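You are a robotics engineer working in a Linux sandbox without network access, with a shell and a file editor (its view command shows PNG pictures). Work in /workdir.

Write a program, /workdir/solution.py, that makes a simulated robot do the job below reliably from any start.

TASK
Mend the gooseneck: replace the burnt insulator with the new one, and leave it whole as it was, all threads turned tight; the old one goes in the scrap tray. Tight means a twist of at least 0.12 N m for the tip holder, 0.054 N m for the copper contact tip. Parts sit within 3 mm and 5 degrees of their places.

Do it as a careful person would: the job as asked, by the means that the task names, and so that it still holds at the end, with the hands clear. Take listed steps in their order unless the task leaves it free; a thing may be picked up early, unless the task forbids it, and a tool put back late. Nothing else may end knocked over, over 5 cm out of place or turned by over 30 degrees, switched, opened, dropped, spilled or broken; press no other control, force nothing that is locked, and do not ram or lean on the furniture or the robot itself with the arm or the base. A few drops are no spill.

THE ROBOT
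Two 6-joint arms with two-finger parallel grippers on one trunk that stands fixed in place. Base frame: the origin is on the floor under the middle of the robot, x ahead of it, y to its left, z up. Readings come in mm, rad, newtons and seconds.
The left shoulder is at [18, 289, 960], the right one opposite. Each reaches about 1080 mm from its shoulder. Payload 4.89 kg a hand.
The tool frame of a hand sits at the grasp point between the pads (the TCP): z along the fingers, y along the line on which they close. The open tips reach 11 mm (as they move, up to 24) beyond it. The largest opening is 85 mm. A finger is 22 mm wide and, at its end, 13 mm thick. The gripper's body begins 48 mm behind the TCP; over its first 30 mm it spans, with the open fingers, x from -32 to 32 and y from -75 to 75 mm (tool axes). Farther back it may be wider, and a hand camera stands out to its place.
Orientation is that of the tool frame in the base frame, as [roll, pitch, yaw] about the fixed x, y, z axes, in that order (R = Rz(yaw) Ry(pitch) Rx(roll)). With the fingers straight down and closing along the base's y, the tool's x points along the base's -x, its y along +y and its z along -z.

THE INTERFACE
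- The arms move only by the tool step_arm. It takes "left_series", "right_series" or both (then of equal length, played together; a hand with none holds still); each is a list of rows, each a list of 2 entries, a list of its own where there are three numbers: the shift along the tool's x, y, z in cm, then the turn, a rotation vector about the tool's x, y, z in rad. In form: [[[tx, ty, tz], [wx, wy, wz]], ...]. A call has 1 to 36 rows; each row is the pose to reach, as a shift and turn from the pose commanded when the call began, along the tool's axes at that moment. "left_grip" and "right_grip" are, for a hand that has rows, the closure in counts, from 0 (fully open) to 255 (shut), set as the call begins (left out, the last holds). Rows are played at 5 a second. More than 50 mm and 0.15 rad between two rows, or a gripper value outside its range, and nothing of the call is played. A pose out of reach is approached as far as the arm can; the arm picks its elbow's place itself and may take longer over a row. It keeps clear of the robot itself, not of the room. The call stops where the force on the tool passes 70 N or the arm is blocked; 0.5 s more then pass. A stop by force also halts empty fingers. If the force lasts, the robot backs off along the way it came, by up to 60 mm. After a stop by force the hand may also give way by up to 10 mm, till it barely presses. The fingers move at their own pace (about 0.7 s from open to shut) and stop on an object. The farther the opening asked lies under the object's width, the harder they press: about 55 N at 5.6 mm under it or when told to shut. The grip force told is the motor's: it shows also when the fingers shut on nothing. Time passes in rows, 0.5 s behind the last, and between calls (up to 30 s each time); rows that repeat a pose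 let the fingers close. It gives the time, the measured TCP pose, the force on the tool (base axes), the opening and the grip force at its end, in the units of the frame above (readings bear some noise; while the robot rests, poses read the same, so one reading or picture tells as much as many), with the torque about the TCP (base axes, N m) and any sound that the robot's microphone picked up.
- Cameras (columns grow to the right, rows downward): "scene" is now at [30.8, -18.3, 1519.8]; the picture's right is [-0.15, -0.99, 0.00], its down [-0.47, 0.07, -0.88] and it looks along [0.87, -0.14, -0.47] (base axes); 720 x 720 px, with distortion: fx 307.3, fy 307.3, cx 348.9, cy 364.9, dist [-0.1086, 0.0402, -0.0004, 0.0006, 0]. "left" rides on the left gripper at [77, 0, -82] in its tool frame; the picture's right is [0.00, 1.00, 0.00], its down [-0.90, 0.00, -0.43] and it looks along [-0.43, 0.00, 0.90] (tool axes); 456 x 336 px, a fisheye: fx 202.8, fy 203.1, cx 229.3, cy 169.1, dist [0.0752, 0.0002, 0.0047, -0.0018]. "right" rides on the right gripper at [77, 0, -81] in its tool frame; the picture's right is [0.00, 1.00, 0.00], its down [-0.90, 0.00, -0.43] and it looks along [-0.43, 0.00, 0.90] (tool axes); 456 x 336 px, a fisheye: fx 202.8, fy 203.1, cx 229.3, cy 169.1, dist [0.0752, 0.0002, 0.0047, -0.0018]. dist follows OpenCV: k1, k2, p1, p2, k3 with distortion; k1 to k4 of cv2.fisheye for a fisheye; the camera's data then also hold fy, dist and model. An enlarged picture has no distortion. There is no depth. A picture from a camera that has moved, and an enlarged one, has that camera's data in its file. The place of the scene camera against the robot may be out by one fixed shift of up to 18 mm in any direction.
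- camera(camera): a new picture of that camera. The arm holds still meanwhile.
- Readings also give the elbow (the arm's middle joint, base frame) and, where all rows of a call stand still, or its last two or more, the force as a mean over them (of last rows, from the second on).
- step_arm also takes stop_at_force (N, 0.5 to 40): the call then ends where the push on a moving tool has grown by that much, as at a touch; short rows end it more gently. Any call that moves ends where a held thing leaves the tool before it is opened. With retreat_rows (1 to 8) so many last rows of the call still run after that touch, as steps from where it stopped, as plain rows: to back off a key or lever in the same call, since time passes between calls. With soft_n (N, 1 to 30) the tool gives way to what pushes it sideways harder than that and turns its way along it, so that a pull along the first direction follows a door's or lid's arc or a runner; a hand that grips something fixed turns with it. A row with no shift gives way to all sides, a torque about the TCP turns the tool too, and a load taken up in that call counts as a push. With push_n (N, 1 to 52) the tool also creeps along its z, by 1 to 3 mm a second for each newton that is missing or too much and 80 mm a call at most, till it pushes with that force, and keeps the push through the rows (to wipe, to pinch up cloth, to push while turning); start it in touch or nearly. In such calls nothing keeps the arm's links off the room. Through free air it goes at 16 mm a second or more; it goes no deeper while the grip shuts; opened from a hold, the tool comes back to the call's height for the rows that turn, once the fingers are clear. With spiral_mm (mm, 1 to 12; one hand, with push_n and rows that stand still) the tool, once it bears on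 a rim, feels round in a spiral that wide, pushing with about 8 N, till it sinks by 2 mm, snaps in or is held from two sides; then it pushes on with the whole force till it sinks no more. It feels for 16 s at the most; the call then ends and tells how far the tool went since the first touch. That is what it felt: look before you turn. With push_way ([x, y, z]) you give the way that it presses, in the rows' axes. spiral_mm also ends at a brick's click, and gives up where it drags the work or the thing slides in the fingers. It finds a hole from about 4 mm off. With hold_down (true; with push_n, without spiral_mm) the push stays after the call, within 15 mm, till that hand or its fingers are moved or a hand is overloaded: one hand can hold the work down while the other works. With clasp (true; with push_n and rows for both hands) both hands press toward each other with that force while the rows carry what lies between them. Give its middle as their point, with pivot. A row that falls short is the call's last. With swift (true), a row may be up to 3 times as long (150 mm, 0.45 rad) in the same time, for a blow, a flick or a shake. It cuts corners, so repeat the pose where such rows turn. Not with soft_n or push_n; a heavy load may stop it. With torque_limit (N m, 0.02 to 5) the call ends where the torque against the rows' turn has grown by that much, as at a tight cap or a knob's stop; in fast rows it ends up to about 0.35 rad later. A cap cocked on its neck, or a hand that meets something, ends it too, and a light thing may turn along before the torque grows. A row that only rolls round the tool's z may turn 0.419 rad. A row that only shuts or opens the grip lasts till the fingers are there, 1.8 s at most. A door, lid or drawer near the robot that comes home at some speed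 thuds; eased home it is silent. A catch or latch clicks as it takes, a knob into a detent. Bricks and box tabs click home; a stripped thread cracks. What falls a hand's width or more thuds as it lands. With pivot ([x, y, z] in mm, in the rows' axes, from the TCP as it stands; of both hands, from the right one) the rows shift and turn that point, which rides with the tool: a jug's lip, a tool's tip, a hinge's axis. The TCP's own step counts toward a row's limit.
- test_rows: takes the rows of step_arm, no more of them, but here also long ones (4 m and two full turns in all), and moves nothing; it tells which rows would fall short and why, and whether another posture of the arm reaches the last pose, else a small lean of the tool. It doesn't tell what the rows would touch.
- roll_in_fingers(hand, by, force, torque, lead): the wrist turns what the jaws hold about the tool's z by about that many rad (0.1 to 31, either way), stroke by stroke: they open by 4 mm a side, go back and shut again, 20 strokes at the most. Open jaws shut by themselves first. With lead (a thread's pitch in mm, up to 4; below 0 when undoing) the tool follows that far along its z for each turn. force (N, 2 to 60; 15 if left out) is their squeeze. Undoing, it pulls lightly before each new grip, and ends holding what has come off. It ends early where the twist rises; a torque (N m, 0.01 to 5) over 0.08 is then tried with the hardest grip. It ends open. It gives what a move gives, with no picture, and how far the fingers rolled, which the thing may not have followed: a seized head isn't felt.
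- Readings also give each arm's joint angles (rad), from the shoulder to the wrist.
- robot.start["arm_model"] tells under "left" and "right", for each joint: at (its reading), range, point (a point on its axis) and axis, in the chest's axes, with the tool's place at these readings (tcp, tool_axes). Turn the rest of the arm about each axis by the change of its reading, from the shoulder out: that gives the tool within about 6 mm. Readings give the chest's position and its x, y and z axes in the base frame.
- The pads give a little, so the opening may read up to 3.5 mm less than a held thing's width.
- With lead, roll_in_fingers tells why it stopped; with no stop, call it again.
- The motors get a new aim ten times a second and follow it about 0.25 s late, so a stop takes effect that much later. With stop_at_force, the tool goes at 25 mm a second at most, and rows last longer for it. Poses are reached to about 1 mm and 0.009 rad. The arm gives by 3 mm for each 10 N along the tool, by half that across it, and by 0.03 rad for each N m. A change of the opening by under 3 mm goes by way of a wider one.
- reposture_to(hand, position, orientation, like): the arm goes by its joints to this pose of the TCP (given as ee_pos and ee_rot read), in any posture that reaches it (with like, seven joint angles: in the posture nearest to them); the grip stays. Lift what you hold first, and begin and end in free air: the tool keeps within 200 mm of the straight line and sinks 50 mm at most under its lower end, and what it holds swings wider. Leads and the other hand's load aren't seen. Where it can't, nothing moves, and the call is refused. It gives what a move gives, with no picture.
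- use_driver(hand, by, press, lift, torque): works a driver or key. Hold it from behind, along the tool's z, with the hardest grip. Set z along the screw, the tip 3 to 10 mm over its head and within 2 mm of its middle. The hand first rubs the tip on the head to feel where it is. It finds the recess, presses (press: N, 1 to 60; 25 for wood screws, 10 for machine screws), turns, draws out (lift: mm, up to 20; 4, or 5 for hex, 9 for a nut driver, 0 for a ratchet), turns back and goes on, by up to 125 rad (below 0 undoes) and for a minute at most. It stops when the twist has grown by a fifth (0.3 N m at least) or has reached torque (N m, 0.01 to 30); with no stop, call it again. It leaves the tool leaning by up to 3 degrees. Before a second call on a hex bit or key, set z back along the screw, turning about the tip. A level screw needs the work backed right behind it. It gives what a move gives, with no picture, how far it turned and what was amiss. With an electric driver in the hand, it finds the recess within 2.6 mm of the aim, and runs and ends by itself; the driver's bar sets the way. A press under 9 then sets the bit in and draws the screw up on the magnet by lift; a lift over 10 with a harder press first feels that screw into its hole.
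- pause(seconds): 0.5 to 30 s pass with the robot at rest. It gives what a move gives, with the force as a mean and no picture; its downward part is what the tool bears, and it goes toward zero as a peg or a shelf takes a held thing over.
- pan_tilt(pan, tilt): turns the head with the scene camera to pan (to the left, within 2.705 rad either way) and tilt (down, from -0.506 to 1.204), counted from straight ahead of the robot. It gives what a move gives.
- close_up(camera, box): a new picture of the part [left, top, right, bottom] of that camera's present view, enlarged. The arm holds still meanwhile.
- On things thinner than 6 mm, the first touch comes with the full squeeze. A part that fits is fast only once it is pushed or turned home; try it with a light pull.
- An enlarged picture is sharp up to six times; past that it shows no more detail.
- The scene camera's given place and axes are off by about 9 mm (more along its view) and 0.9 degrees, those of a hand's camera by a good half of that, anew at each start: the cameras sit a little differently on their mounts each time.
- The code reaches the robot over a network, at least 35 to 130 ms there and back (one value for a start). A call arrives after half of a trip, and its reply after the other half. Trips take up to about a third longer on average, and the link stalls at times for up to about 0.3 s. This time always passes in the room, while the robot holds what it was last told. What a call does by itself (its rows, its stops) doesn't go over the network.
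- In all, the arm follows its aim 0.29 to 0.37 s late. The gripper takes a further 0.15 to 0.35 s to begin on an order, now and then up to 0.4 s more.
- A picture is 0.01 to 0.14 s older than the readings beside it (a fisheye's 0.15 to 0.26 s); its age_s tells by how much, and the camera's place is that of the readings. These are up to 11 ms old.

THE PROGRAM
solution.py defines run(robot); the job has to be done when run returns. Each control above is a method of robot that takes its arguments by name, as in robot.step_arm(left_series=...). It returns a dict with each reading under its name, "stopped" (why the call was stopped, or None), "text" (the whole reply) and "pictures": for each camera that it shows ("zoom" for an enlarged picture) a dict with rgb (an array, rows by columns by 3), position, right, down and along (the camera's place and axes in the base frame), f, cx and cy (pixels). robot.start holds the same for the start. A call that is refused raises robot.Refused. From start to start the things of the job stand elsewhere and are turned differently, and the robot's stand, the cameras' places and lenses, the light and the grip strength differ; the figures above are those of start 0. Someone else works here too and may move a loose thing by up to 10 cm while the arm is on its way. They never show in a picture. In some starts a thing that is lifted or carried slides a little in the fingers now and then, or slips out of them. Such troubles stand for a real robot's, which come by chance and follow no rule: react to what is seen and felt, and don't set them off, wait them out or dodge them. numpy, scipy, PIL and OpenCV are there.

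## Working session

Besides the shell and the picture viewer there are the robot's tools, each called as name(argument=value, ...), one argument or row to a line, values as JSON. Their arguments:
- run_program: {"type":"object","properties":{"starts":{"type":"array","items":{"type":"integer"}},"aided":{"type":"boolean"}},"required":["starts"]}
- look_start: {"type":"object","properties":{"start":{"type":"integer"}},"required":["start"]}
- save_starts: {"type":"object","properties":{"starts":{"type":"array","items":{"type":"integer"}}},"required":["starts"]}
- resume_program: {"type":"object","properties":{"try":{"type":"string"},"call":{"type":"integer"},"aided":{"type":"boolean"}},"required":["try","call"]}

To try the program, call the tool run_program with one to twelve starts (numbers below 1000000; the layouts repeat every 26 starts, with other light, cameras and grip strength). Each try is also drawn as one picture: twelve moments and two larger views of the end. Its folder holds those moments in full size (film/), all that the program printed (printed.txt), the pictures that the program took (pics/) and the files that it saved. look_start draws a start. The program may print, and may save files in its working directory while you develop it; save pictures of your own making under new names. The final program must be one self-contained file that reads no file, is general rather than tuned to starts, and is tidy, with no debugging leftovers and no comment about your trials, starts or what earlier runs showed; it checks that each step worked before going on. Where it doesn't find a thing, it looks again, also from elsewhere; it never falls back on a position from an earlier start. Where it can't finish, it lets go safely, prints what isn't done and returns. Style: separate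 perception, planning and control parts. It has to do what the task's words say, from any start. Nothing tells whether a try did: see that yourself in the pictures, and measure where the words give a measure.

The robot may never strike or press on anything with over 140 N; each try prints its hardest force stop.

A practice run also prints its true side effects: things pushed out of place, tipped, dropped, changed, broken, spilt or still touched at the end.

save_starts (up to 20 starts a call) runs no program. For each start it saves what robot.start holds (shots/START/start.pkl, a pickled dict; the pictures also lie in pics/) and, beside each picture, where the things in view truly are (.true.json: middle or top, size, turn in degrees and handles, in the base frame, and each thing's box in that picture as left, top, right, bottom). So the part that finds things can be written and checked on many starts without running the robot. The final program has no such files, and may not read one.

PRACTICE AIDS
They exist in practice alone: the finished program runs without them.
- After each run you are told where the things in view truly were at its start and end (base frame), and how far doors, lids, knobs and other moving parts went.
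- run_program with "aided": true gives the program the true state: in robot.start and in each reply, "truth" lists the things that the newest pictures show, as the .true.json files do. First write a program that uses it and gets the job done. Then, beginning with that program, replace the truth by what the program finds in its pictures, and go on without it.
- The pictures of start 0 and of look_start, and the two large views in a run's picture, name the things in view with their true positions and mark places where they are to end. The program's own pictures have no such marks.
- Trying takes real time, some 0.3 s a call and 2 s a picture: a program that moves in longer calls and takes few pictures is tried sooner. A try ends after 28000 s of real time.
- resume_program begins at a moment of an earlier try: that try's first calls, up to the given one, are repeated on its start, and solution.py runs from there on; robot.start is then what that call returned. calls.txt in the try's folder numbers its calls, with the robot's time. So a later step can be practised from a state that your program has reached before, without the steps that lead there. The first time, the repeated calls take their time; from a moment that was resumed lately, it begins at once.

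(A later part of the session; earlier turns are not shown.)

```bash
cd /workdir; ls; ls dev dev/src runs; cat dev/src/1_geometry.py
```

```text
dev
pics
runs
shots
solution.py
start0
dev:
core.py
data.py
e1.py
e2.py
e3.py
e4.py
e5.py
e6.py
e7.py
g1.py
mont.py
mounts.pkl
src
t1.py
t2.py
t3.py
t4.py
t5.py
t6.py
t7.py
t8.py
xlib.py

dev/src:
1_geometry.py
2_things.py

runs:
001_start0
004_start1
005_start1
006_start2
007_start1
008_start1
009_start1
010_start1
011_start1
012_start1
012_start2
012_start4
013_start0
013_start15
013_start16
013_start18
013_start2
013_start20
013_start21
013_start23
013_start3
013_start5
013_start7
013_start8
014_start1
014_start11
014_start12
014_start13
014_start14
014_start24
014_start9
"""Replace the burnt insulator on the gooseneck of a welding torch.

The neck is stripped part by part onto the bench, built up again round the new
insulator, and the burnt one is put into the scrap tray.  Everything is located
with the hand cameras, by laying the outlines of known shapes on picture edges.

Units: mm, rad, N, N m.  Sections: geometry, the things of the job, perception,
planning, control, the job.
"""
import itertools
import math
from dataclasses import dataclass, replace
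from functools import cached_property

import cv2
import numpy as np
from scipy.optimize import least_squares
from scipy.spatial.transform import Rotation


class Trouble(Exception):
    """A step did not work; it may be tried again after a new look."""


class Lost(Exception):
    """Something that the job needs cannot be found anywhere."""


# ----------------------------------------------------------------------------
# Geometry
# ----------------------------------------------------------------------------

UP = np.array([0.0, 0.0, 1.0])


def turn(vector):
    """The matrix of a rotation vector."""
    return cv2.Rodrigues(np.asarray(vector, float))[0]


def unit(vectors):
    return vectors / (np.linalg.norm(vectors, axis=-1, keepdims=True) + 1e-12)


def wrapped(angle):
    return (angle + math.pi) % math.tau - math.pi


def apart(first, second):
    """Level distance between points."""
    return np.linalg.norm((np.asarray(first) - second)[..., :2], axis=-1)


def span(half, step):
    count = int(half / step)
    return np.arange(-count, count + 1) * step


def lattice(*axes):
    return np.stack(np.meshgrid(*axes, indexing="ij"), -1).reshape(-1, len(axes)).astype(float)


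class Pose:
    """A frame: its origin, and its axes as the columns of a matrix."""

    def __init__(self, origin, axes=None):
        self.origin = np.array(origin, float)
        self.axes = np.eye(3) if axes is None else axes

    @classmethod
    def upright(cls, origin, yaw=0.0):
        return cls(origin, turn(UP * yaw))

    @property
    def axis(self):
        return self.axes[:, 2]

    @property
    def yaw(self):
        return math.atan2(self.axes[1, 0], self.axes[0, 0])

    def __matmul__(self, other):
        return Pose(self.to_world(other.origin), self.axes @ other.axes)

    def inverse(self):
        return Pose(-self.axes.T @ self.origin, self.axes.T)

    def to_world(self, points):
        return np.asarray(points, float) @ self.axes.T + self.origin

    def to_local(self, points):
        return (np.asarray(points, float) - self.origin) @ self.axes

    def shifted(self, shift):
        return Pose(self.origin + shift, self.axes)

    def turned(self, vector, about):
        matrix = turn(vector)
        return Pose(about + matrix @ (self.origin - about), matrix @ self.axes)

    def spun(self, angle):
        return Pose(self.origin, self.axes @ turn(UP * angle))


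@dataclass(frozen=True, eq=False)
class Stance:
    """A tool pose whose fingers close along a level line.

    With no lean they point down; a lean swings them towards the heading `yaw`,
    away from the camera.  The yaw is not wrapped, as it tells the wrist's roll.
    """

    position: np.ndarray
    yaw: float
    lean: float = 0.0

    @cached_property
    def pose(self):
        axes = turn(UP * self.yaw) @ turn((0, -self.lean, 0)) @ np.diag([-1.0, 1.0, -1.0])
        return Pose(self.position, axes)

    @classmethod
    def carrying(cls, local, point, yaw, lean):
        """The stance that brings a point of the tool frame to a point of the room."""
        return cls(point - cls(np.zeros(3), yaw, lean).pose.to_world(local), yaw, lean)

    def shifted(self, shift):
        return replace(self, position=self.position + shift)

    def no_lower_than(self, height):
        return self.shifted(UP * max(0.0, height - self.position[2]))

    def toward(self, other, share):
        return Stance(self.position + share * (other.position - self.position),
                      self.yaw + share * (other.yaw - self.yaw),
                      self.lean + share * (other.lean - self.lean))

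    def gap(self, other):
        """The distance and the angle to another stance."""
        return (np.linalg.norm(other.position - self.position),
                math.hypot(other.yaw - self.yaw, other.lean - self.lean))


def circle(radius, height, centre=(0, 0)):
    """Points and tangents of a level circle."""
    angle = np.linspace(0, math.tau, int(np.clip(math.tau * radius, 16, 64)), endpoint=False)
    cos, sin, zero = np.cos(angle), np.sin(angle), 0 * angle
    return np.c_[centre[0] + radius * cos, centre[1] + radius * sin, zero + height], np.c_[-sin, cos, zero]


def line(start, end, step=1.2):
    """Points and tangents of a straight edge."""
    start, way = np.array(start, float), np.subtract(end, start)
    share = np.linspace(0, 1, int(np.linalg.norm(way) / step) + 3)[1:-1, None]
    return start + share * way, 0 * share + unit(way)


def joined(pieces):
    return tuple(np.concatenate(column) for column in zip(*pieces))


def filled_box(low, high, step):
    return lattice(*(np.linspace(a, b, math.ceil((b - a) / step) + 1) for a, b in zip(low, high)))


class Turned:
    """A turned solid standing on its foot at the origin.

    `profile` and `rims` are (height, radius) pairs; `hexagon` is the lower and
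    upper height of a spanner section and its width across the flats.
    """

    def __init__(self, profile, rims, bore=0.0, hexagon=None):
        self.heights, self.radii = np.array(profile, float).T
        self.length, self.bore, self.hexagon = self.heights[-1], bore, hexagon
        self.middle = UP * self.length / 2
        self.radius = max(self.radii.max(), hexagon[2] / 2 if hexagon else 0)
        self.spins = np.arange(5) * math.pi / 15 if hexagon else [0.0]
        pieces = [circle(radius, height) for height, radius in rims]
        if hexagon:
            low, high, across = hexagon
            corners = [turn(UP * k * math.pi / 3) @ (across / math.sqrt(3), 0, 0) for k in range(7)]
            for a, b in zip(corners, corners[1:]):
                pieces += [line(a + z * UP, b + z * UP) for z in (low, high)]
                pieces.append(line(a + low * UP, a + high * UP))
        self.rims = joined(pieces)
        levels = np.linspace(0, self.length, int(self.length / 7) + 2)
        hoops = [circle(np.interp(z, self.heights, self.radii), z)[0][::4] for z in levels]
        self.skin = np.concatenate([self.rims[0][::5], *hoops])

    def encloses(self, points, margin=0.3):
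        x, y, z = np.moveaxis(points, -1, 0)
        radius = np.hypot(x, y)
        solid = (z > margin) & (z < self.length - margin) & (radius < np.interp(z, self.heights, self.radii) - margin)
        if self.hexagon:
            low, high, across = self.hexagon
            reach = np.maximum(abs(y), abs(y) / 2 + abs(x) * math.sqrt(0.75))
            solid |= (z > low + margin) & (z < high - margin) & (reach < across / 2 - margin)
        return solid & (radius > self.bore + margin)

    def edges(self, eye):
        """Points and tangents of the rims and flanks that show from `eye`."""
        pieces = [self.rims]
        aside, bearing = math.hypot(eye[0], eye[1]) + 1e-6, math.atan2(eye[1], eye[0])
        for z0, z1, r0, r1 in zip(self.heights, self.heights[1:], self.radii, self.radii[1:]):
            if z1 - z0 < 2 or self.hexagon and self.hexagon[:2] == (z0, z1):
                continue
            cosine = (r0 + (r1 - r0) * (eye[2] - z0) / (z1 - z0)) / aside
            for side in (1, -1) if abs(cosine) < 1 else ():
                out = turn(UP * (bearing + side * math.acos(cosine)))[:, 0]
                pieces.append(line(r0 * out + z0 * UP, r1 * out + z1 * UP))
        points, tangents = joined(pieces)
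        sight = points[:, None] + unit(eye - points)[:, None] * np.geomspace(0.8, 60, 18)[:, None]
        shown = ~self.encloses(sight).any(1)
        return points[shown], tangents[shown]


class Slab:
    """A rectangular thing on the bench, with further edges (`marks`) on it."""

    spins = [0.0]

    def __init__(self, length, width, height, centre=(0, 0), marks=(), hollow=False):
        self.half, self.height, self.marks = np.array([length, width]) / 2, height, list(marks)
        self.middle = np.array([*centre, height / 2])
        self.skin = filled_box((*(centre - self.half), height % 8), (*(centre + self.half), height), 8)
        if hollow:
            self.skin = self.skin[(abs(self.skin[:, :2] - centre) > self.half - 1).any(1)]

    def edges(self, eye):
        corners = self.middle[:2] + self.half * [(1, 1), (-1, 1), (-1, -1), (1, -1)]
        pieces = list(self.marks)
        for a, b in zip(corners, np.roll(corners, -1, 0)):
            facing = (eye[:2] - a) @ ((a + b) / 2 - self.middle[:2]) > 0
            pieces += [line((*a, z), (*b, z), 2.5) for z in ((0, self.height) if facing else (self.height,))]
        return joined(pieces)


class Stack:
    """Shapes that stand at given heights over a common origin."""

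    spins = [0.0]

    def __init__(self, *members):
        self.members = members
        self.skin = np.concatenate([shape.skin + height * UP for shape, height in members])
        self.middle = self.skin.mean(0)

    def edges(self, eye):
        pieces = [(shape.edges(eye - height * UP), height) for shape, height in self.members]
        return joined([(points + height * UP, tangents) for (points, tangents), height in pieces])
```

```bash
cd /workdir; cat dev/src/2_things.py; cat dev/core.py
```

```text
# ----------------------------------------------------------------------------
# The things of the job
# ----------------------------------------------------------------------------

@dataclass(frozen=True, eq=False)
class Part:
    """A part of the neck.  Its heights count from the bench, along the neck's axis."""

    name: str
    shape: Turned
    seat: float             # height of its foot when it is in place
    mouth: float            # height that its foot has to clear to come off
    tint: tuple             # lowest and highest (brightness, red, blue), against the bench
    grip: float = 1.4       # how far above its foot the fingertips stay when it stands
    waist: float = 0.0      # how far from its foot the fingertips take it when it lies
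    lean: float = 0.0       # best lean of the hand that holds it upright
    push: float = 5.0       # force that brings it on to its seat
    tight: float = 0.0      # least twist of its thread, if it has one
    two_way: bool = False   # whether it is the same either way up

    @property
    def width(self):
        return 2 * self.shape.radius


def ring(name, diameter, length, seat, mouth, tint):
    radius, bore, chamfer = diameter / 2, 7.0, 0.25
    rims = [(z, r) for z in (chamfer, length - chamfer) for r in (radius - chamfer, bore + chamfer / 2)]
    shape = Turned([(0, radius), (length, radius)], rims, bore)
    return Part(name, shape, seat, mouth, tint, waist=length / 2 - 2, two_way=True)


STUD_TOP = 164.5
PITCH = 1.25        # of both threads
THREAD = 5.0        # how far a threaded part rises before it is free
COPPER = ((-9, 0.12, -9), (9, 9, -0.06))

BURNT = ring("burnt insulator", 28, 14, 118, STUD_TOP, ((-9, 0.0, -0.3), (-0.15, 0.3, 0.05)))
NEW = ring("new insulator", 28, 14, 118, STUD_TOP, ((-0.05, -0.3, 0.02), (9, 0.0, 0.35)))
SEAL = ring("green ring", 20, 8, 132, STUD_TOP, ((-9, -9, -9), (9, -0.25, 9)))
SLEEVE = ring("steel sleeve", 20, 16, 140, STUD_TOP, ((-9, -0.25, -0.12), (9, 0.09, 0.3)))
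DIFFUSER = ring("gas diffuser", 20, 14, 166, 188, ((-9, 0.08, 0.0), (9, 9, 9)))
HOLDER = Part(
    "tip holder",
    Turned([(0, 6.4), (10, 6.4), (32, 6.4)], [(0, 4), (10, 6.4), (31.8, 6.3), (31.8, 4.5)], 4.3, (0, 10, 16.7)),
    seat=156, mouth=STUD_TOP, tint=((-9, -0.05, -9), (9, 0.3, -0.2)), waist=22.5, push=3, tight=0.12)
TIP = Part(
    "contact tip",
    Turned([(0, 3.8), (7, 3.8), (7, 5.5), (17, 5.5), (26, 5.5), (33, 4.2), (37, 2.8)],
           [(0, 3.5), (17, 5.5), (37, 2.6), (37, 0.65)], 0, (7, 17, 11.8)),
    seat=181, mouth=188, tint=COPPER, grip=8.8, waist=13, push=3, tight=0.054)
NOZZLE = Part(
    "gas nozzle",
    Turned([(0, 13.5), (68, 13.5), (88, 10)], [(0, 13.4), (88, 10), (88, 7.2)], 7.2),
    seat=132, mouth=218, tint=COPPER, grip=35, waist=38, lean=0.35, push=20)

OVER_INSULATOR = (SEAL, SLEEVE, HOLDER, DIFFUSER, TIP, NOZZLE)

# The neck's frame lies on the bench under its upright end; x runs towards its clamp.
PLATE = Slab(149.6, 89.7, 6.2, (55, 0),
             [circle(5.7, 12.4, (55 + x, y)) for x in (-61.8, 61.8) for y in (-32.8, 32.8)])
WHOLE_NECK = Stack((PLATE, 0), (NOZZLE.shape, NOZZLE.seat))
BARE_NECK = np.concatenate([
    PLATE.skin,
    *(filled_box((50 + x, y - 5, 13), (60 + x, y + 5, 13), 5) for x in (-62, 62) for y in (-33, 33)),
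    filled_box((44, -28, 10), (112, 22, 42), 9),
    filled_box((48, -28, 50), (96, 22, 76), 9),
    *(circle(16, 0)[0][::5] + point for point in line((60, 0, 46), (0, 0, 108), 6)[0]),
    *(circle(14, z)[0][::4] for z in (106, 112, 118)),
    *(circle(6, z)[0][::4] for z in np.linspace(124, STUD_TOP, 8))])

BLOCK_HOLES = ((22, 0), (-22, 0))
BLOCK = Slab(80, 36, 12, marks=[circle(4.7, 12, hole) for hole in BLOCK_HOLES])
TIP_IN_BLOCK = BLOCK.height - 7.0   # height of the tip's foot when it stands in a hole
TRAY = Slab(130, 100, 32, hollow=True)
TRAY_FLOOR = 4.0
# The leaflet's frame lies in the middle of its lower edge; it leans back along x.
LEAFLET = lattice(np.linspace(0, 1, 26), span(230, 11.5)) @ [(193, 0, 265), (0, 1, 0)] - (6, 0, 0)

FINGERTIP = 24.2    # how far the nearly shut fingers reach beyond the tool's origin
PAD = 11.0          # half the width of a finger
WIDE_OPEN = 85.0


def finger_boxes(opening):
    """Corners of the boxes that hold the pads, links and palm on the +y side of the tool."""
    half = opening / 2
    return np.array([((-PAD, half, -14), (PAD, half + 13, FINGERTIP)),
                     ((-14, half, -30), (14, half + 24, -4)),
                     ((-20, half / 2, -48), (20, min(half + 45, 75), -26)),
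                     ((-32, 0, -78), (32, 75, -48))])


BODY_BOXES = np.array([((-42, 0, -200), (42, 46, -78)),      # the gripper's body and the flange
                       ((32, 0, -115), (100, 22, -64))])     # the camera


import itertools, math
from dataclasses import dataclass
import cv2
import numpy as np
from scipy.spatial.transform import Rotation

UP = np.array([0.0, 0.0, 1.0])

def turn(vector):
    return cv2.Rodrigues(np.asarray(vector, float))[0]

class Pose:
    def __init__(self, origin, axes=None):
        self.origin = np.array(origin, float)
        self.axes = np.eye(3) if axes is None else axes
    def __matmul__(self, other):
        return Pose(self.to_world(other.origin), self.axes @ other.axes)
    def inverse(self):
        return Pose(-self.axes.T @ self.origin, self.axes.T)
    def to_world(self, points):
        return np.asarray(points, float) @ self.axes.T + self.origin
    def to_local(self, points):
        return (np.asarray(points, float) - self.origin) @ self.axes
    def shifted(self, shift):
        return Pose(self.origin + shift, self.axes)

def gripper_boxes(opening):
    half = opening / 2
    boxes = [((-38, -45, -260), (38, 45, -48))]
    for near, far, depth, back, tip in ((half, half+13, 11, -14, 24.2), (0, min(half+40, 75), 19, -78, -14)):
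        boxes += [((-depth, near, back), (depth, far, tip)), ((-depth, -far, back), (depth, -near, tip))]
    return np.array(boxes, float)

class View:
    BINS = 12
    def __init__(self, picture, tool, opening, mount):
        self.picture, self.tool, self.opening, self.mount = picture, tool, opening, mount
        self.rgb = cv2.GaussianBlur(np.float32(picture["rgb"]), (0, 0), 1.0)
        self.size = np.array(self.rgb.shape[1::-1])
        self.told = Pose(picture["position"], np.array([picture[k] for k in ("right", "down", "along")], float).T)
        self.focal = np.array([picture["f"], picture.get("fy", picture["f"])])
        self.centre = np.array([picture["cx"], picture["cy"]])
        self.bend = picture.get("dist")
        self._find_edges()

    @property
    def camera(self):
        return self.told @ Pose(self.mount[:3], turn(self.mount[3:]))

    def project(self, points):
        local = self.camera.to_local(points)
        if self.bend is None:
            flat = local[..., :2] / np.maximum(local[..., 2:], 1e-3)
        else:
            aside = np.linalg.norm(local[..., :2], axis=-1, keepdims=True) + 1e-9
            angle = np.arctan2(aside, local[..., 2:])
            flat = local[..., :2] / aside * angle * np.polyval([*self.bend[::-1], 1], angle ** 2)
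        return flat * self.focal + self.centre + OFFSET

    def _find_edges(self):
        light = cv2.GaussianBlur(self.rgb.mean(2), (0, 0), 4)[..., None] + 25
        dx, dy = (cv2.Sobel(self.rgb, cv2.CV_32F, *order, scale=1 / 8) / light for order in ((1, 0), (0, 1)))
        xx, yy, xy = (dx * dx).sum(2), (dy * dy).sum(2), (dx * dy).sum(2)
        strength = np.sqrt((xx + yy + np.hypot(xx - yy, 2 * xy)) / 2)
        angle = np.arctan2(2 * xy, xx - yy) / 2
        rows, cols = np.indices(strength.shape, np.float32)
        nx, ny = np.cos(angle), np.sin(angle)
        ahead, behind, far_ahead, far_behind = (
            cv2.remap(strength, cols + k * nx, rows + k * ny, cv2.INTER_LINEAR) for k in (1, -1, 3, -3))
        floor = max(THR, KN * np.percentile(strength[self.rgb.max(2) > 20], 25))
        self.floor=floor
        sharp = (strength - (far_ahead + far_behind) / 2 > floor) | (strength > 6 * floor)
        self.ridge = sharp & (strength > ahead) & (strength >= behind)
        offset = (ahead - behind) / (2 * (2 * strength - ahead - behind) + 1e-9)
        exact = np.dstack([cols + offset * nx, rows + offset * ny])
        self.nearest = np.full((self.BINS, *exact.shape), -1e4, np.float32)
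        for k in range(self.BINS):
            edge = self.ridge & (np.abs(np.sin(angle - k * math.pi / self.BINS)) < 0.33)
            if edge.any():
                _, label = cv2.distanceTransformWithLabels(np.uint8(~edge), cv2.DIST_L2, 3, labelType=cv2.DIST_LABEL_PIXEL)
                self.nearest[k] = exact[edge][label - 1]

    def inside(self, pixels):
        return ((pixels > 1) & (pixels < self.size - 2)).all(-1)

    def sees(self, points):
        eye = self.tool.to_local(self.camera.origin)
        way = (self.tool.to_local(points) - eye)[..., None, None, :] + 1e-9
        cuts = (gripper_boxes(self.opening) - eye) / way
        enter, leave = cuts.min(-2).max(-1), cuts.max(-2).min(-1)
        return self.inside(self.project(points)) & ~((enter < leave) & (enter > 0) & (enter < 0.97)).any(-1)

    def index(self, pixels):
        whole = np.clip(np.rint(pixels), 0, self.size - 1).astype(int)
        return whole[..., 1], whole[..., 0]

    def trace(self, shape, pose):
        """visible edge points (local), their pixels, normals"""
        points, tangents = shape.edges(pose.to_local(self.camera.origin))
        seen = self.sees(pose.to_world(points))
        points, tangents = points[seen], tangents[seen]
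        pixels = self.project(pose.to_world(points))
        along = self.project(pose.to_world(points + 0.01 * tangents)) - pixels
        normals = along[:, ::-1] * (1, -1) / (np.linalg.norm(along, axis=1, keepdims=True) + 1e-12)
        return points, pixels, normals

    def edge_near(self, pixels, normals):
        bins = np.rint(np.arctan2(normals[..., 1], normals[..., 0]) * self.BINS / math.pi).astype(int) % self.BINS
        return self.nearest[(bins, *self.index(pixels))]
THR,KN,OFFSET=0.016,3.0,-0.5

def circle(radius, height, centre=(0, 0), step=1.0):
    angle = np.linspace(0, 2 * math.pi, int(np.clip(2 * math.pi * radius / step, 12, 64)), endpoint=False)
    cos, sin, zero = np.cos(angle), np.sin(angle), 0 * angle
    return np.c_[centre[0] + radius * cos, centre[1] + radius * sin, zero + height], np.c_[-sin, cos, zero]

def line(start, end, step=1.5):
    start, end = np.array(start, float), np.array(end, float)
    length = np.linalg.norm(end - start)
    share = np.linspace(0, 1, int(length / step) + 3)[1:-1, None]
    return start + share * (end - start), 0 * share + (end - start) / length

def joined(pieces):
    return tuple(np.concatenate(column) for column in zip(*pieces))

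class Turned:
    def __init__(self, profile, rims, bore=0.0, hexagon=None):
        self.heights, self.radii = np.array(profile, float).T
        self.bore, self.hexagon = bore, hexagon
        self.length = self.heights[-1]
        pieces = [circle(radius, height) for height, radius in rims]
        if hexagon:
            low, high, across = hexagon
            corners = [turn(UP * k * math.pi / 3) @ (across / math.sqrt(3), 0, 0) for k in range(7)]
            for a, b in zip(corners, corners[1:]):
                pieces += [line(a + z * UP, b + z * UP) for z in (low, high)] + [line(a + low * UP, a + high * UP)]
        self.fixed = joined(pieces)
    def holds(self, points, margin=0.25):
        x, y, z = np.moveaxis(points, -1, 0)
        radius = np.hypot(x, y)
        solid = (z > margin) & (z < self.length - margin) & (radius < np.interp(z, self.heights, self.radii) - margin)
        if self.hexagon:
            low, high, across = self.hexagon
            reach = np.maximum(abs(y), abs(y) / 2 + abs(x) * math.sqrt(0.75))
            solid |= (z > low + margin) & (z < high - margin) & (reach < across / 2 - margin)
        return solid & (radius > self.bore + margin)
    def edges(self, eye):
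        pieces = [self.fixed]
        aside, bearing = math.hypot(eye[0], eye[1]) + 1e-6, math.atan2(eye[1], eye[0])
        for z0, z1, r0, r1 in zip(self.heights, self.heights[1:], self.radii, self.radii[1:]):
            if z1 - z0 < 2 or self.hexagon and self.hexagon[:2] == (z0, z1): continue
            cosine = (r0 + (r1 - r0) * (eye[2] - z0) / (z1 - z0)) / aside
            if abs(cosine) < 1:
                for angle in (bearing + math.acos(cosine), bearing - math.acos(cosine)):
                    out = np.array([math.cos(angle), math.sin(angle), 0])
                    pieces.append(line(r0 * out + z0 * UP, r1 * out + z1 * UP))
        points, tangents = joined(pieces)
        way = eye - points
        way /= np.linalg.norm(way, axis=1, keepdims=True)
        hidden = self.holds(points[:, None] + way[:, None] * np.geomspace(0.7, 60, 24)[:, None]).any(1)
        return points[~hidden], tangents[~hidden]

class Slab:
    def __init__(self, length, width, height, centre=(0, 0), marks=()):
        self.half, self.height, self.centre = np.array([length, width]) / 2, height, np.array(centre, float)
        self.marks = list(marks)
    def edges(self, eye):
        corners = self.centre + self.half * [(1, 1), (-1, 1), (-1, -1), (1, -1)]
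        pieces = list(self.marks)
        for a, b in zip(corners, np.roll(corners, -1, 0)):
            facing = (eye[:2] - a) @ ((a + b) / 2 - self.centre) > 0
            pieces += [line((*a, z), (*b, z), 3) for z in ([0, self.height] if facing else [self.height])]
        return joined(pieces)

class Group:
    def __init__(self, *members):
        self.members = members
    def edges(self, eye):
        pieces = []
        for shape, height in self.members:
            points, tangents = shape.edges(eye - height * UP)
            pieces.append((points + height * UP, tangents))
        return joined(pieces)

def draw(view, shape, pose, S=2):
    im=cv2.resize(np.uint8(view.picture['rgb']),None,fx=S,fy=S,interpolation=cv2.INTER_CUBIC)
    for y,x in zip(*np.nonzero(view.ridge)): im[y*S+S//2,x*S+S//2]=(0,255,255)
    if shape is not None:
        _,pix,nor=view.trace(shape,pose); d=np.linalg.norm(view.edge_near(pix,nor)-pix,axis=1)
        for p,e in zip(pix,d): cv2.circle(im,tuple(int(round(v)) for v in (p+.5)*S-.5),2 if S>1 else 1,(0,255,0) if e<1.5 else (255,0,0),-1)
    return im


def refine(views, shape, place, start, spread, reaches=(6, 4, 2.5, 1.5, 1.2, 1.2), anchor=None):
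    """Gauss-Newton fit of the numbers that place(numbers) turns into the shape's pose."""
    numbers, spread = np.array(start, float), np.array(spread, float)
    anchor = numbers.copy() if anchor is None else anchor
    for reach in reaches:
        pose = place(numbers)
        points, pixels, normals = zip(*(view.trace(shape, pose) for view in views))
        edges = np.concatenate([view.edge_near(*seen) for view, *seen in zip(views, pixels, normals)])
        pixels, normals = np.concatenate(pixels), np.concatenate(normals)
        slopes = []
        for nudge in np.diag(spread * 1e-3):
            pose = place(numbers + nudge)
            moved = np.concatenate([view.project(pose.to_world(seen)) for view, seen in zip(views, points)])
            slopes.append(((moved - pixels) * normals).sum(1) * 1e3)
        slopes, gaps = np.array(slopes), ((edges - pixels) * normals).sum(1)
        weights = 0.5 * np.clip(1 - ((edges - pixels) ** 2).sum(1) / (2 * reach) ** 2, 0, 1) ** 2
        numbers += spread * np.linalg.solve(slopes * weights @ slopes.T + np.eye(len(spread)),
                                            slopes @ (weights * gaps) + (anchor - numbers) / spread)
    place(numbers)
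    return numbers

def support(view, shape, pose, reach=2.0):
    _, pixels, normals = view.trace(shape, pose)
    if len(pixels) < 20: return 0.0
    return np.clip(1 - ((view.edge_near(pixels, normals) - pixels) ** 2).sum(1) / reach ** 2, 0, 1).mean()

def scan(view, shape, pose, shifts, reach):
    points, _, normals = view.trace(shape, pose)
    if len(points) < 20: return np.zeros(len(shifts))
    every = len(points) // 150 + 1
    pixels = view.project(pose.to_world(points[::every]) + shifts[:, None])
    gaps = ((view.edge_near(pixels, normals[::every]) - pixels) ** 2).sum(-1)
    return np.clip(1 - gaps / reach ** 2, 0, 1).mean(1)

def lattice(*axes):
    return np.stack(np.meshgrid(*axes, indexing="ij"), -1).reshape(-1, len(axes)).astype(float)

def span(half, step):
    count = int(half / step)
    return np.arange(-count, count + 1) * step

def upright(numbers):
    return Pose(numbers[:3], turn(UP * numbers[3]))
```

```bash
cd /workdir; cat dev/g1.py; cat dev/data.py dev/t1.py
```

```text
import math, json
import numpy as np, cv2
from scipy.spatial.transform import Rotation
np.set_printoptions(precision=1, suppress=True, linewidth=150)
UP=np.array([0,0,1.])
class Trouble(Exception): pass
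def attitude(yaw,lean=0.0):
    return Rotation.from_euler('yz',[-lean,yaw]).as_matrix()@np.diag([-1.,1,-1])
def at(xy,z): return np.array([xy[0],xy[1],z],float)
class Link:
    def __init__(s,robot):
        s.robot=robot; s.state=robot.start; s.truth={}; s.log=[]; s.n=0; s.note(robot.start)
    def note(s,r):
        for t in r.get('truth',[]) or []: s.truth[t['name']]=t
    def call(s,name,**kw):
        r=getattr(s.robot,name)(**kw); s.n+=1
        if 'right_ee_pos' in r: s.state=r
        s.note(r)
        for l in r['text'].split('\n'):
            if l.startswith('heard'): print('   t',s.state['t'],l)
        return r
class Arm:
    def __init__(s,link,side):
        s.link=link; s.side=side; s.yaw=0.0; s.lean=0.0; s.resync()
    def read(s,k): return s.link.state[f'{s.side}_{k}']
    @property
    def position(s): return np.array(s.read('ee_pos'),float)
    @property
    def rotation(s): return Rotation.from_euler('xyz',s.read('ee_rot')).as_matrix()
    def resync(s):
        s.aim=s.position; s.aim_R=R=s.rotation
        yaw=math.atan2(-R[0,1],R[1,1]); s.yaw+=(yaw-s.yaw+math.pi)%(2*math.pi)-math.pi
    def play(s,rows,**o):
        if 'grip' in o: o[s.side+'_grip']=int(np.clip(round((85.2-o.pop('grip'))*3),0,255))
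        return s.link.call('step_arm',**{s.side+'_series':[[[float(v)/10 for v in d],[float(v) for v in w]] for d,w in rows]},**o)
    def move(s,p,yaw=None,lean=None,pace=40,ease=True,**o):
        p=np.array(p,float); yaw=s.yaw if yaw is None else yaw; lean=s.lean if lean is None else lean
        while True:
            d=p-s.aim; L=max(np.linalg.norm(d),1e-6); A=math.hypot(yaw-s.yaw,lean-s.lean)
            big=min(pace/L,0.13/max(A,1e-6),1); f=[1.0]; sm=min(big,3/L) if ease else big
            while f[-1]-sm>1e-6: f.append(f[-1]-sm); sm=min(big,sm*2.2)
            f=f[::-1]; part=len(f)>22 and A>2.8 or len(f)>36; f=f[:22 if A>2.8 else 36]
            Rs=[attitude(s.yaw+k*(yaw-s.yaw),s.lean+k*(lean-s.lean)) for k in f]
            r=s.play([(s.aim_R.T@d*k,Rotation.from_matrix(s.aim_R.T@R).as_rotvec()) for k,R in zip(f,Rs)],**o); o.pop('grip',None)
            s.aim=s.aim+d*f[-1]; s.aim_R=Rs[-1]; s.yaw+=f[-1]*(yaw-s.yaw); s.lean+=f[-1]*(lean-s.lean)
            if r['stopped'] or 'soft_n' in o:
                s.resync()
                if r['stopped'] and 'as much as was asked' not in r['stopped']: raise Trouble(r['stopped'])
                if r['stopped']: return True
            if not part: return False
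    def settle(s,p,tol=0.6):
        for k in range(4):
            e=s.position-p
            if abs(e[:2]).max()<tol and abs(e[2])<0.9: break
            s.move(s.aim-e*(1 if k==0 else 0.7),ease=False)
    def width(s,w): s.play([((0,0,0),(0,0,0))],grip=w)
    def roll(s,a,pitch=0,rate=0.41,wait=0,**o):
        n=int(math.ceil(abs(a)/rate)); dz=pitch*a/2/math.pi
        r=s.play([((0,0,0),(0,0,0))]*wait+[((0,0,dz*k/n),(0,0,a*k/n)) for k in range(1,n+1)],**o)
        if r['stopped']:
            q=s.read('joint angles'); s.yaw=q[0]-q[6]; s.resync()
        else:
            s.aim=s.aim+s.aim_R[:,2]*dz; s.aim_R=s.aim_R@Rotation.from_rotvec([0,0,a]).as_matrix(); s.yaw-=a
            if 'push_n' in o: s.aim=s.position
        return r
    def press(s,force,spiral=3):
        r=s.play([((0,0,0),(0,0,0))]*3,push_n=force,spiral_mm=spiral,push_way=[float(v) for v in s.aim_R.T@-UP]); s.resync(); return r
    def torque(s,n=4):
        return np.mean([s.link.call('pause',seconds=0.5)[s.side+'_torque'][2] for _ in range(n)])
    def proj(s,P):
        R=s.rotation; c=s.position+R@np.array([77,0,-81.5]); M=R@np.array([[0,1,0],[-0.9028,0,-0.43],[-0.43,0,0.9028]]).T
        v=M.T@(np.array(P,float)-c); r=math.hypot(v[0],v[1])+1e-9; th=math.atan2(r,v[2]); td=th*(1+0.075*th*th)
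        return np.array([229+203*td*v[0]/r,169+203*td*v[1]/r])
    def shot(s,tag,P=None,half=40):
        if P is None: r=s.link.call('camera',camera=s.side)
        else:
            u=np.clip(s.proj(P),half,[456-half,336-half]); r=s.link.call('close_up',camera=s.side,box=[int(round(v)) for v in (u[0]-half,u[1]-half,u[0]+half,u[1]+half)])
        s.link.log.append(dict(tag=tag,side=s.side,t=s.link.state['t'],p=s.read('ee_pos'),rot=s.read('ee_rot'),opening=s.read('opening'),truth=r.get('truth')))
    def show(s,tag): print(f"{tag}: t={s.link.state['t']} p={s.position} yaw={s.yaw:.2f} F={s.read('force')} open={s.read('opening')} gf={s.read('gripper_force')}")
STROKE=5*math.pi/3
class Job:
    def __init__(s,robot):
        s.k=Link(robot); s.R=Arm(s.k,'right'); s.L=Arm(s.k,'left'); s.N=s.T('nozzle')[:2]; s.spots=[]
    def thing(s,name): return [t for k,t in s.k.truth.items() if name in k][0]
    def T(s,name): return np.array(s.thing(name)['centre'],float)
    def travel(s,A,p,yaw=0.0,lean=0.0,hi=965,**o):
        hi=max(hi,p[2])
        if A.aim[2]<hi-1: A.move(at(A.aim,hi),ease=False)
        A.move(at(p,hi),yaw,lean,ease=hi==p[2],**o)
        if hi>p[2]: A.move(p)
    def inhand(s,A,name,tag):
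        A.shot(f'hand {name} {tag}',A.position+A.rotation@[0,0,12],45 if name!='nozzle' else 70)
        t=s.thing(name); d=A.rotation.T@(np.array(t['centre'])-A.position)
        if tag=='0': s.ref=d; s.tilt=t['tilt']
        elif np.abs(d-s.ref).max()>1.3 or abs(t['tilt']-s.tilt)>1:
            print('SLIDE',name,tag,'t',s.k.state['t'],s.ref,'->',d,'tilt',s.tilt,t['tilt'],'open',A.read('opening'),'at',t['centre'])
            if np.abs(d-s.ref).max()>25:
                A.shot('dropped'); s.k.call('camera',camera='scene'); s.k.log.append(dict(tag='scene')); raise Trouble('dropped')
    def spot(s,clear):
        busy=[(s.T('new')[:2],60)]+s.spots
        C=[s.N+[dx,dy] for dx in(-110,-40,30) for dy in range(-380,100,20) if dx==-110 or dy<-310]
        C=[c for c in C if all(np.linalg.norm(c-b)>max(clear,r) for b,r in busy)]
        c=min(C,key=lambda c:np.linalg.norm(c-s.N-([0,-400] if clear>100 else 0))); s.spots.append((c,clear)); return c
    def put(s,A,name,P,z,w,hi=965,lean=0.0):
        s.travel(A,at(P,z+14),0,lean,hi); s.inhand(A,name,'put'); A.move(at(P,z-8),pace=2,ease=False,stop_at_force=3); 
        A.width(w+14); A.move(A.aim+UP*(50 if lean==0 else 70)); A.shot('placed '+name,s.T(name),45 if lean==0 else 70); t=s.thing(name)
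        if t['tilt']>2 or np.linalg.norm(t['centre'][:2]-P)>3: print('BAD PUT',t,P)
    def take(s,A,name,w,dz,hi=965,lean=0.0):
        for k in range(3):
            P=s.T(name); z=s.thing(name)['foot_top_z'][0]+dz
            s.travel(A,at(P,z+50+20*(lean>0)),0,lean,hi if k==0 else 830,grip=w+18); A.shot('wide '+name); A.shot('hover '+name,P,45 if lean==0 else 70); Q=s.T(name)
            if np.linalg.norm(P-Q)<2.5: break
            print('MOVED',name,P,Q,'t',s.k.state['t'],s.thing(name))
        p=at(Q,z)
        if A.move(p,pace=8,stop_at_force=6): A.show('hit on way to '+name)
        A.settle(p); A.width(w-7); 
        if abs(A.read('opening')-w)>1.2: A.show('odd grip '+name); print(s.thing(name))
        s.inhand(A,name,'0')
    def off(s,name,w,z,lift,hi=965):
        A=s.R; s.travel(A,at(s.N,hi),hi=hi,grip=w+12); A.shot('neck '+name,at(s.N,z-20),45); A.move(at(s.N,z),pace=15); A.settle(at(s.N,z)); A.width(w-7); s.inhand(A,name,'0')
        A.move(at(s.N,z+lift),pace=5,soft_n=2); s.inhand(A,name,'lifted')
    def fit(s,name,w,zrim,zseat,force=5,hi=965,lean=0.0,yaw=0.0):
        A=s.R; p=at(s.N,zrim+4); s.travel(A,p,yaw,lean,hi); A.settle(p); s.inhand(A,name,'fit'); t0=s.k.state['t']
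        r=A.press(force); print(f'fit {name}: dz={A.position[2]-zseat:.1f} dxy={A.position[:2]-s.N} dt={s.k.state["t"]-t0:.0f}',r['stopped'][28:70] if r['stopped'] else None, s.thing(name)['centre'],s.thing(name)['tilt'])
    def undo(s,name,w,z,yaw0,hi):
        A=s.R; s.travel(A,at(s.N,hi),0,0,hi,grip=w+12); A.shot('neck '+name,at(s.N,z-20),45); A.roll(-yaw0); A.move(at(s.N,z),pace=15)
        for k in range(8):
            if k: A.roll(STROKE,wait=4,grip=w+10)
            A.settle(at(s.N,z),0.7); A.width(w-7)
            if k==0:
                A.roll(-0.06,rate=0.03); print('break',name,round(A.torque(),3),A.read('opening')); A.roll(0.06-STROKE,1.25)
            else: A.roll(-STROKE,1.25)
            z+=1.25*STROKE/2/math.pi
            if k<3: continue
            if k==3: s.inhand(A,name,'0')
            z0=A.position[2]; p=A.aim.copy()
            if not A.move(p+UP*6,pace=1.5,ease=False,stop_at_force=5) and A.position[2]-z0>4: break
            A.move(p,ease=False)
        print('undone',name,k+1); A.move(A.aim+UP*6,pace=3); s.inhand(A,name,'lifted')
    def screw(s,name,w,limit):
        A=s.R; z=A.position[2]; total=0
        for k in range(8):
            if k: A.roll(-STROKE,wait=4,grip=w+10); A.settle(at(s.N,z),0.7); A.width(w-7)
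            y0=A.yaw
            r=A.roll(STROKE,0,rate=0.3,push_n=3,torque_limit=limit) if k==0 else A.roll(STROKE,1.25,rate=0.3,torque_limit=limit)
            total+=y0-A.yaw; z-=1.25*(y0-A.yaw)/2/math.pi
            if r['stopped']: break
        out=[round(A.torque(3),2)]
        for j in range(4): A.roll(0.06,rate=0.03); out.append(round(A.torque(3),2))
        print('screwed',name,'total',round(total,1),[float(v) for v in out],'open',A.read('opening'),s.thing(name)['centre'],s.thing(name)['yaw'],'t',s.k.state['t']); A.width(w+10)
    def run(s):
        R,L,N=s.R,s.L,s.N; LEAN=0.35
        R.move(at(N+[-150,-120],1100)); R.shot('survey'); R.shot('survey',at(N+[0,-100],760),110)
        C=N+[-60,-50]
        for yaw in(0,1.57,-1.57,-2.5,0):
            R.move(at(C,1005),yaw); R.shot('calib wide'); R.shot('calib',at(N,900),70)
        R.move(at(N+[-60,0],960),0,LEAN); R.shot('calib',at(N,900),90)
        R.move(at(N,1000),0,LEAN,grip=45); R.shot('neck nozzle',at(N,920),70); R.move(at(N,935),pace=15); R.settle(at(N,935)); R.width(20); s.inhand(R,'nozzle','0')
        R.move(at(N,1030),pace=6,soft_n=3); s.inhand(R,'nozzle','lifted'); R.show('pulled')
        s.put(R,'nozzle',s.spot(115),935-132,27,1030,LEAN)
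        s.undo('copper',12,954,-2.618+math.pi/3*0,990)
        B=s.T('block')[:2]; s.travel(R,at(B,830),hi=975); R.shot('block',at(B,752),60); t=s.thing('block'); B=s.T('block')[:2]-22*np.array([math.cos(math.radians(t['yaw'])),math.sin(math.radians(t['yaw']))])
        s.put(R,'copper',B,779,12,830)
        s.off('diffuser',20,932,30); s.put(R,'diffuser',s.spot(60),766,20)
        s.undo('holder',17,921.5,-2.094,965); s.put(R,'holder',s.spot(60),766,17)
        s.off('sleeve',20,905.7,30,945); s.put(R,'sleeve',s.spot(60),766,20,945)
        s.off('green',20,897.3,38,945); s.put(R,'green',s.spot(60),766,20,945)
        s.off('burnt',27,883.5,52,945); s.put(R,'burnt',np.array([N[0]-110,20.]) if N[1]<-100 else N+[-110,110],766,27,945)
        s.take(R,'new',27,25.5,945); s.fit('new',27,930,883.5,hi=945); R.width(40)
        s.take(R,'green',20,25.5,945); s.fit('green',20,930,897.5,hi=945); R.width(32)
        s.take(R,'sleeve',20,25.5,945); s.fit('sleeve',20,930,905.5,hi=945); R.width(32)
        s.take(R,'holder',17,25.5,945); s.fit('holder',17,930,927,3,945,yaw=2.7); s.screw('holder',17,0.2)
        s.take(R,'diffuser',20,25.5); s.fit('diffuser',20,954,931.5); R.width(32)
        s.take(R,'copper',12,33); s.fit('copper',12,961,959,3,970,yaw=2.7); s.screw('copper',12,0.12)
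        s.take(R,'nozzle',27,63,990,LEAN); s.fit('nozzle',27,1023,935,20,1030,LEAN); R.width(45); R.move(at(N,1010)); R.shot('done',at(N,900),70)
        R.move(at(N+[-200,-250],1100),0,0)
        s.take(L,'burnt',27,25.5,1000); P=s.T('tray'); s.travel(L,at(P,830),0,0.0,hi=830); L.shot('tray'); s.put(L,'burnt',s.T('tray')[:2],770,27,830); L.move(L.aim+[-100,0,200])
def run(robot):
    j=Job(robot)
    try: j.run()
    except Trouble as e: print('TROUBLE',e)
    finally: json.dump(j.k.log,open('log.json','w'))
import glob, json, os, re, numpy as np
from PIL import Image, ImageDraw
def load_pic(f):
    d=json.load(open(f[:-4]+'.json')); d['rgb']=np.array(Image.open(f).convert('RGB'))
    for k in('position','right','down','along'): d[k]=np.array(d[k],float)
    return d
def shots(run):
    run=sorted(glob.glob(f'/workdir/runs/{run}'))[-1]
    log=json.load(open(run+'/log.json'))
    fs=sorted([f for f in glob.glob(run+'/pics/*.png') if not os.path.basename(f).startswith('000_')],key=lambda f:int(os.path.basename(f).split('_')[0]))
    assert len(fs)==len(log),(len(fs),len(log))
    for l,f in zip(log,fs): l['file']=f
    return log
def sheet(ims,labels,S=300,C=6,out='/tmp/m.png'):
    W=Image.new('RGB',(S*C,S*((len(ims)+C-1)//C)))
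    for i,(im,l) in enumerate(zip(ims,labels)):
        if isinstance(im,str): im=Image.open(im).convert('RGB')
        elif isinstance(im,np.ndarray): im=Image.fromarray(im)
        k=S/max(im.size); im=im.resize((int(im.width*k),int(im.height*k)),Image.LANCZOS)
        ImageDraw.Draw(im).text((3,3),l,fill=(255,255,0)); W.paste(im,(i%C*S,i//C*S))
    W.save(out)
from core import *
from data import *
def view(l,mount): return View(load_pic(l['file']),Pose(l['p'],Rotation.from_euler('xyz',l['rot']).as_matrix()),l['opening'],mount)
def truth(l,name):
    return [t for t in l['truth'] if name in t['name']][0]
if __name__=='__main__':
    import time
    ims=[];lab=[]
    for run in('013_start18','013_start0','014_start14'):
        L=shots(run)
        for i in ((3,7,38,48) if run<'014' else (4,6,7,9)):
            t=time.time(); v=view(L[i],np.zeros(6)); print(time.time()-t,v.floor)
            ims.append(draw(v,None,None,1)); lab.append(run+L[i]['tag'])
    sheet(ims,lab,456,4)
```

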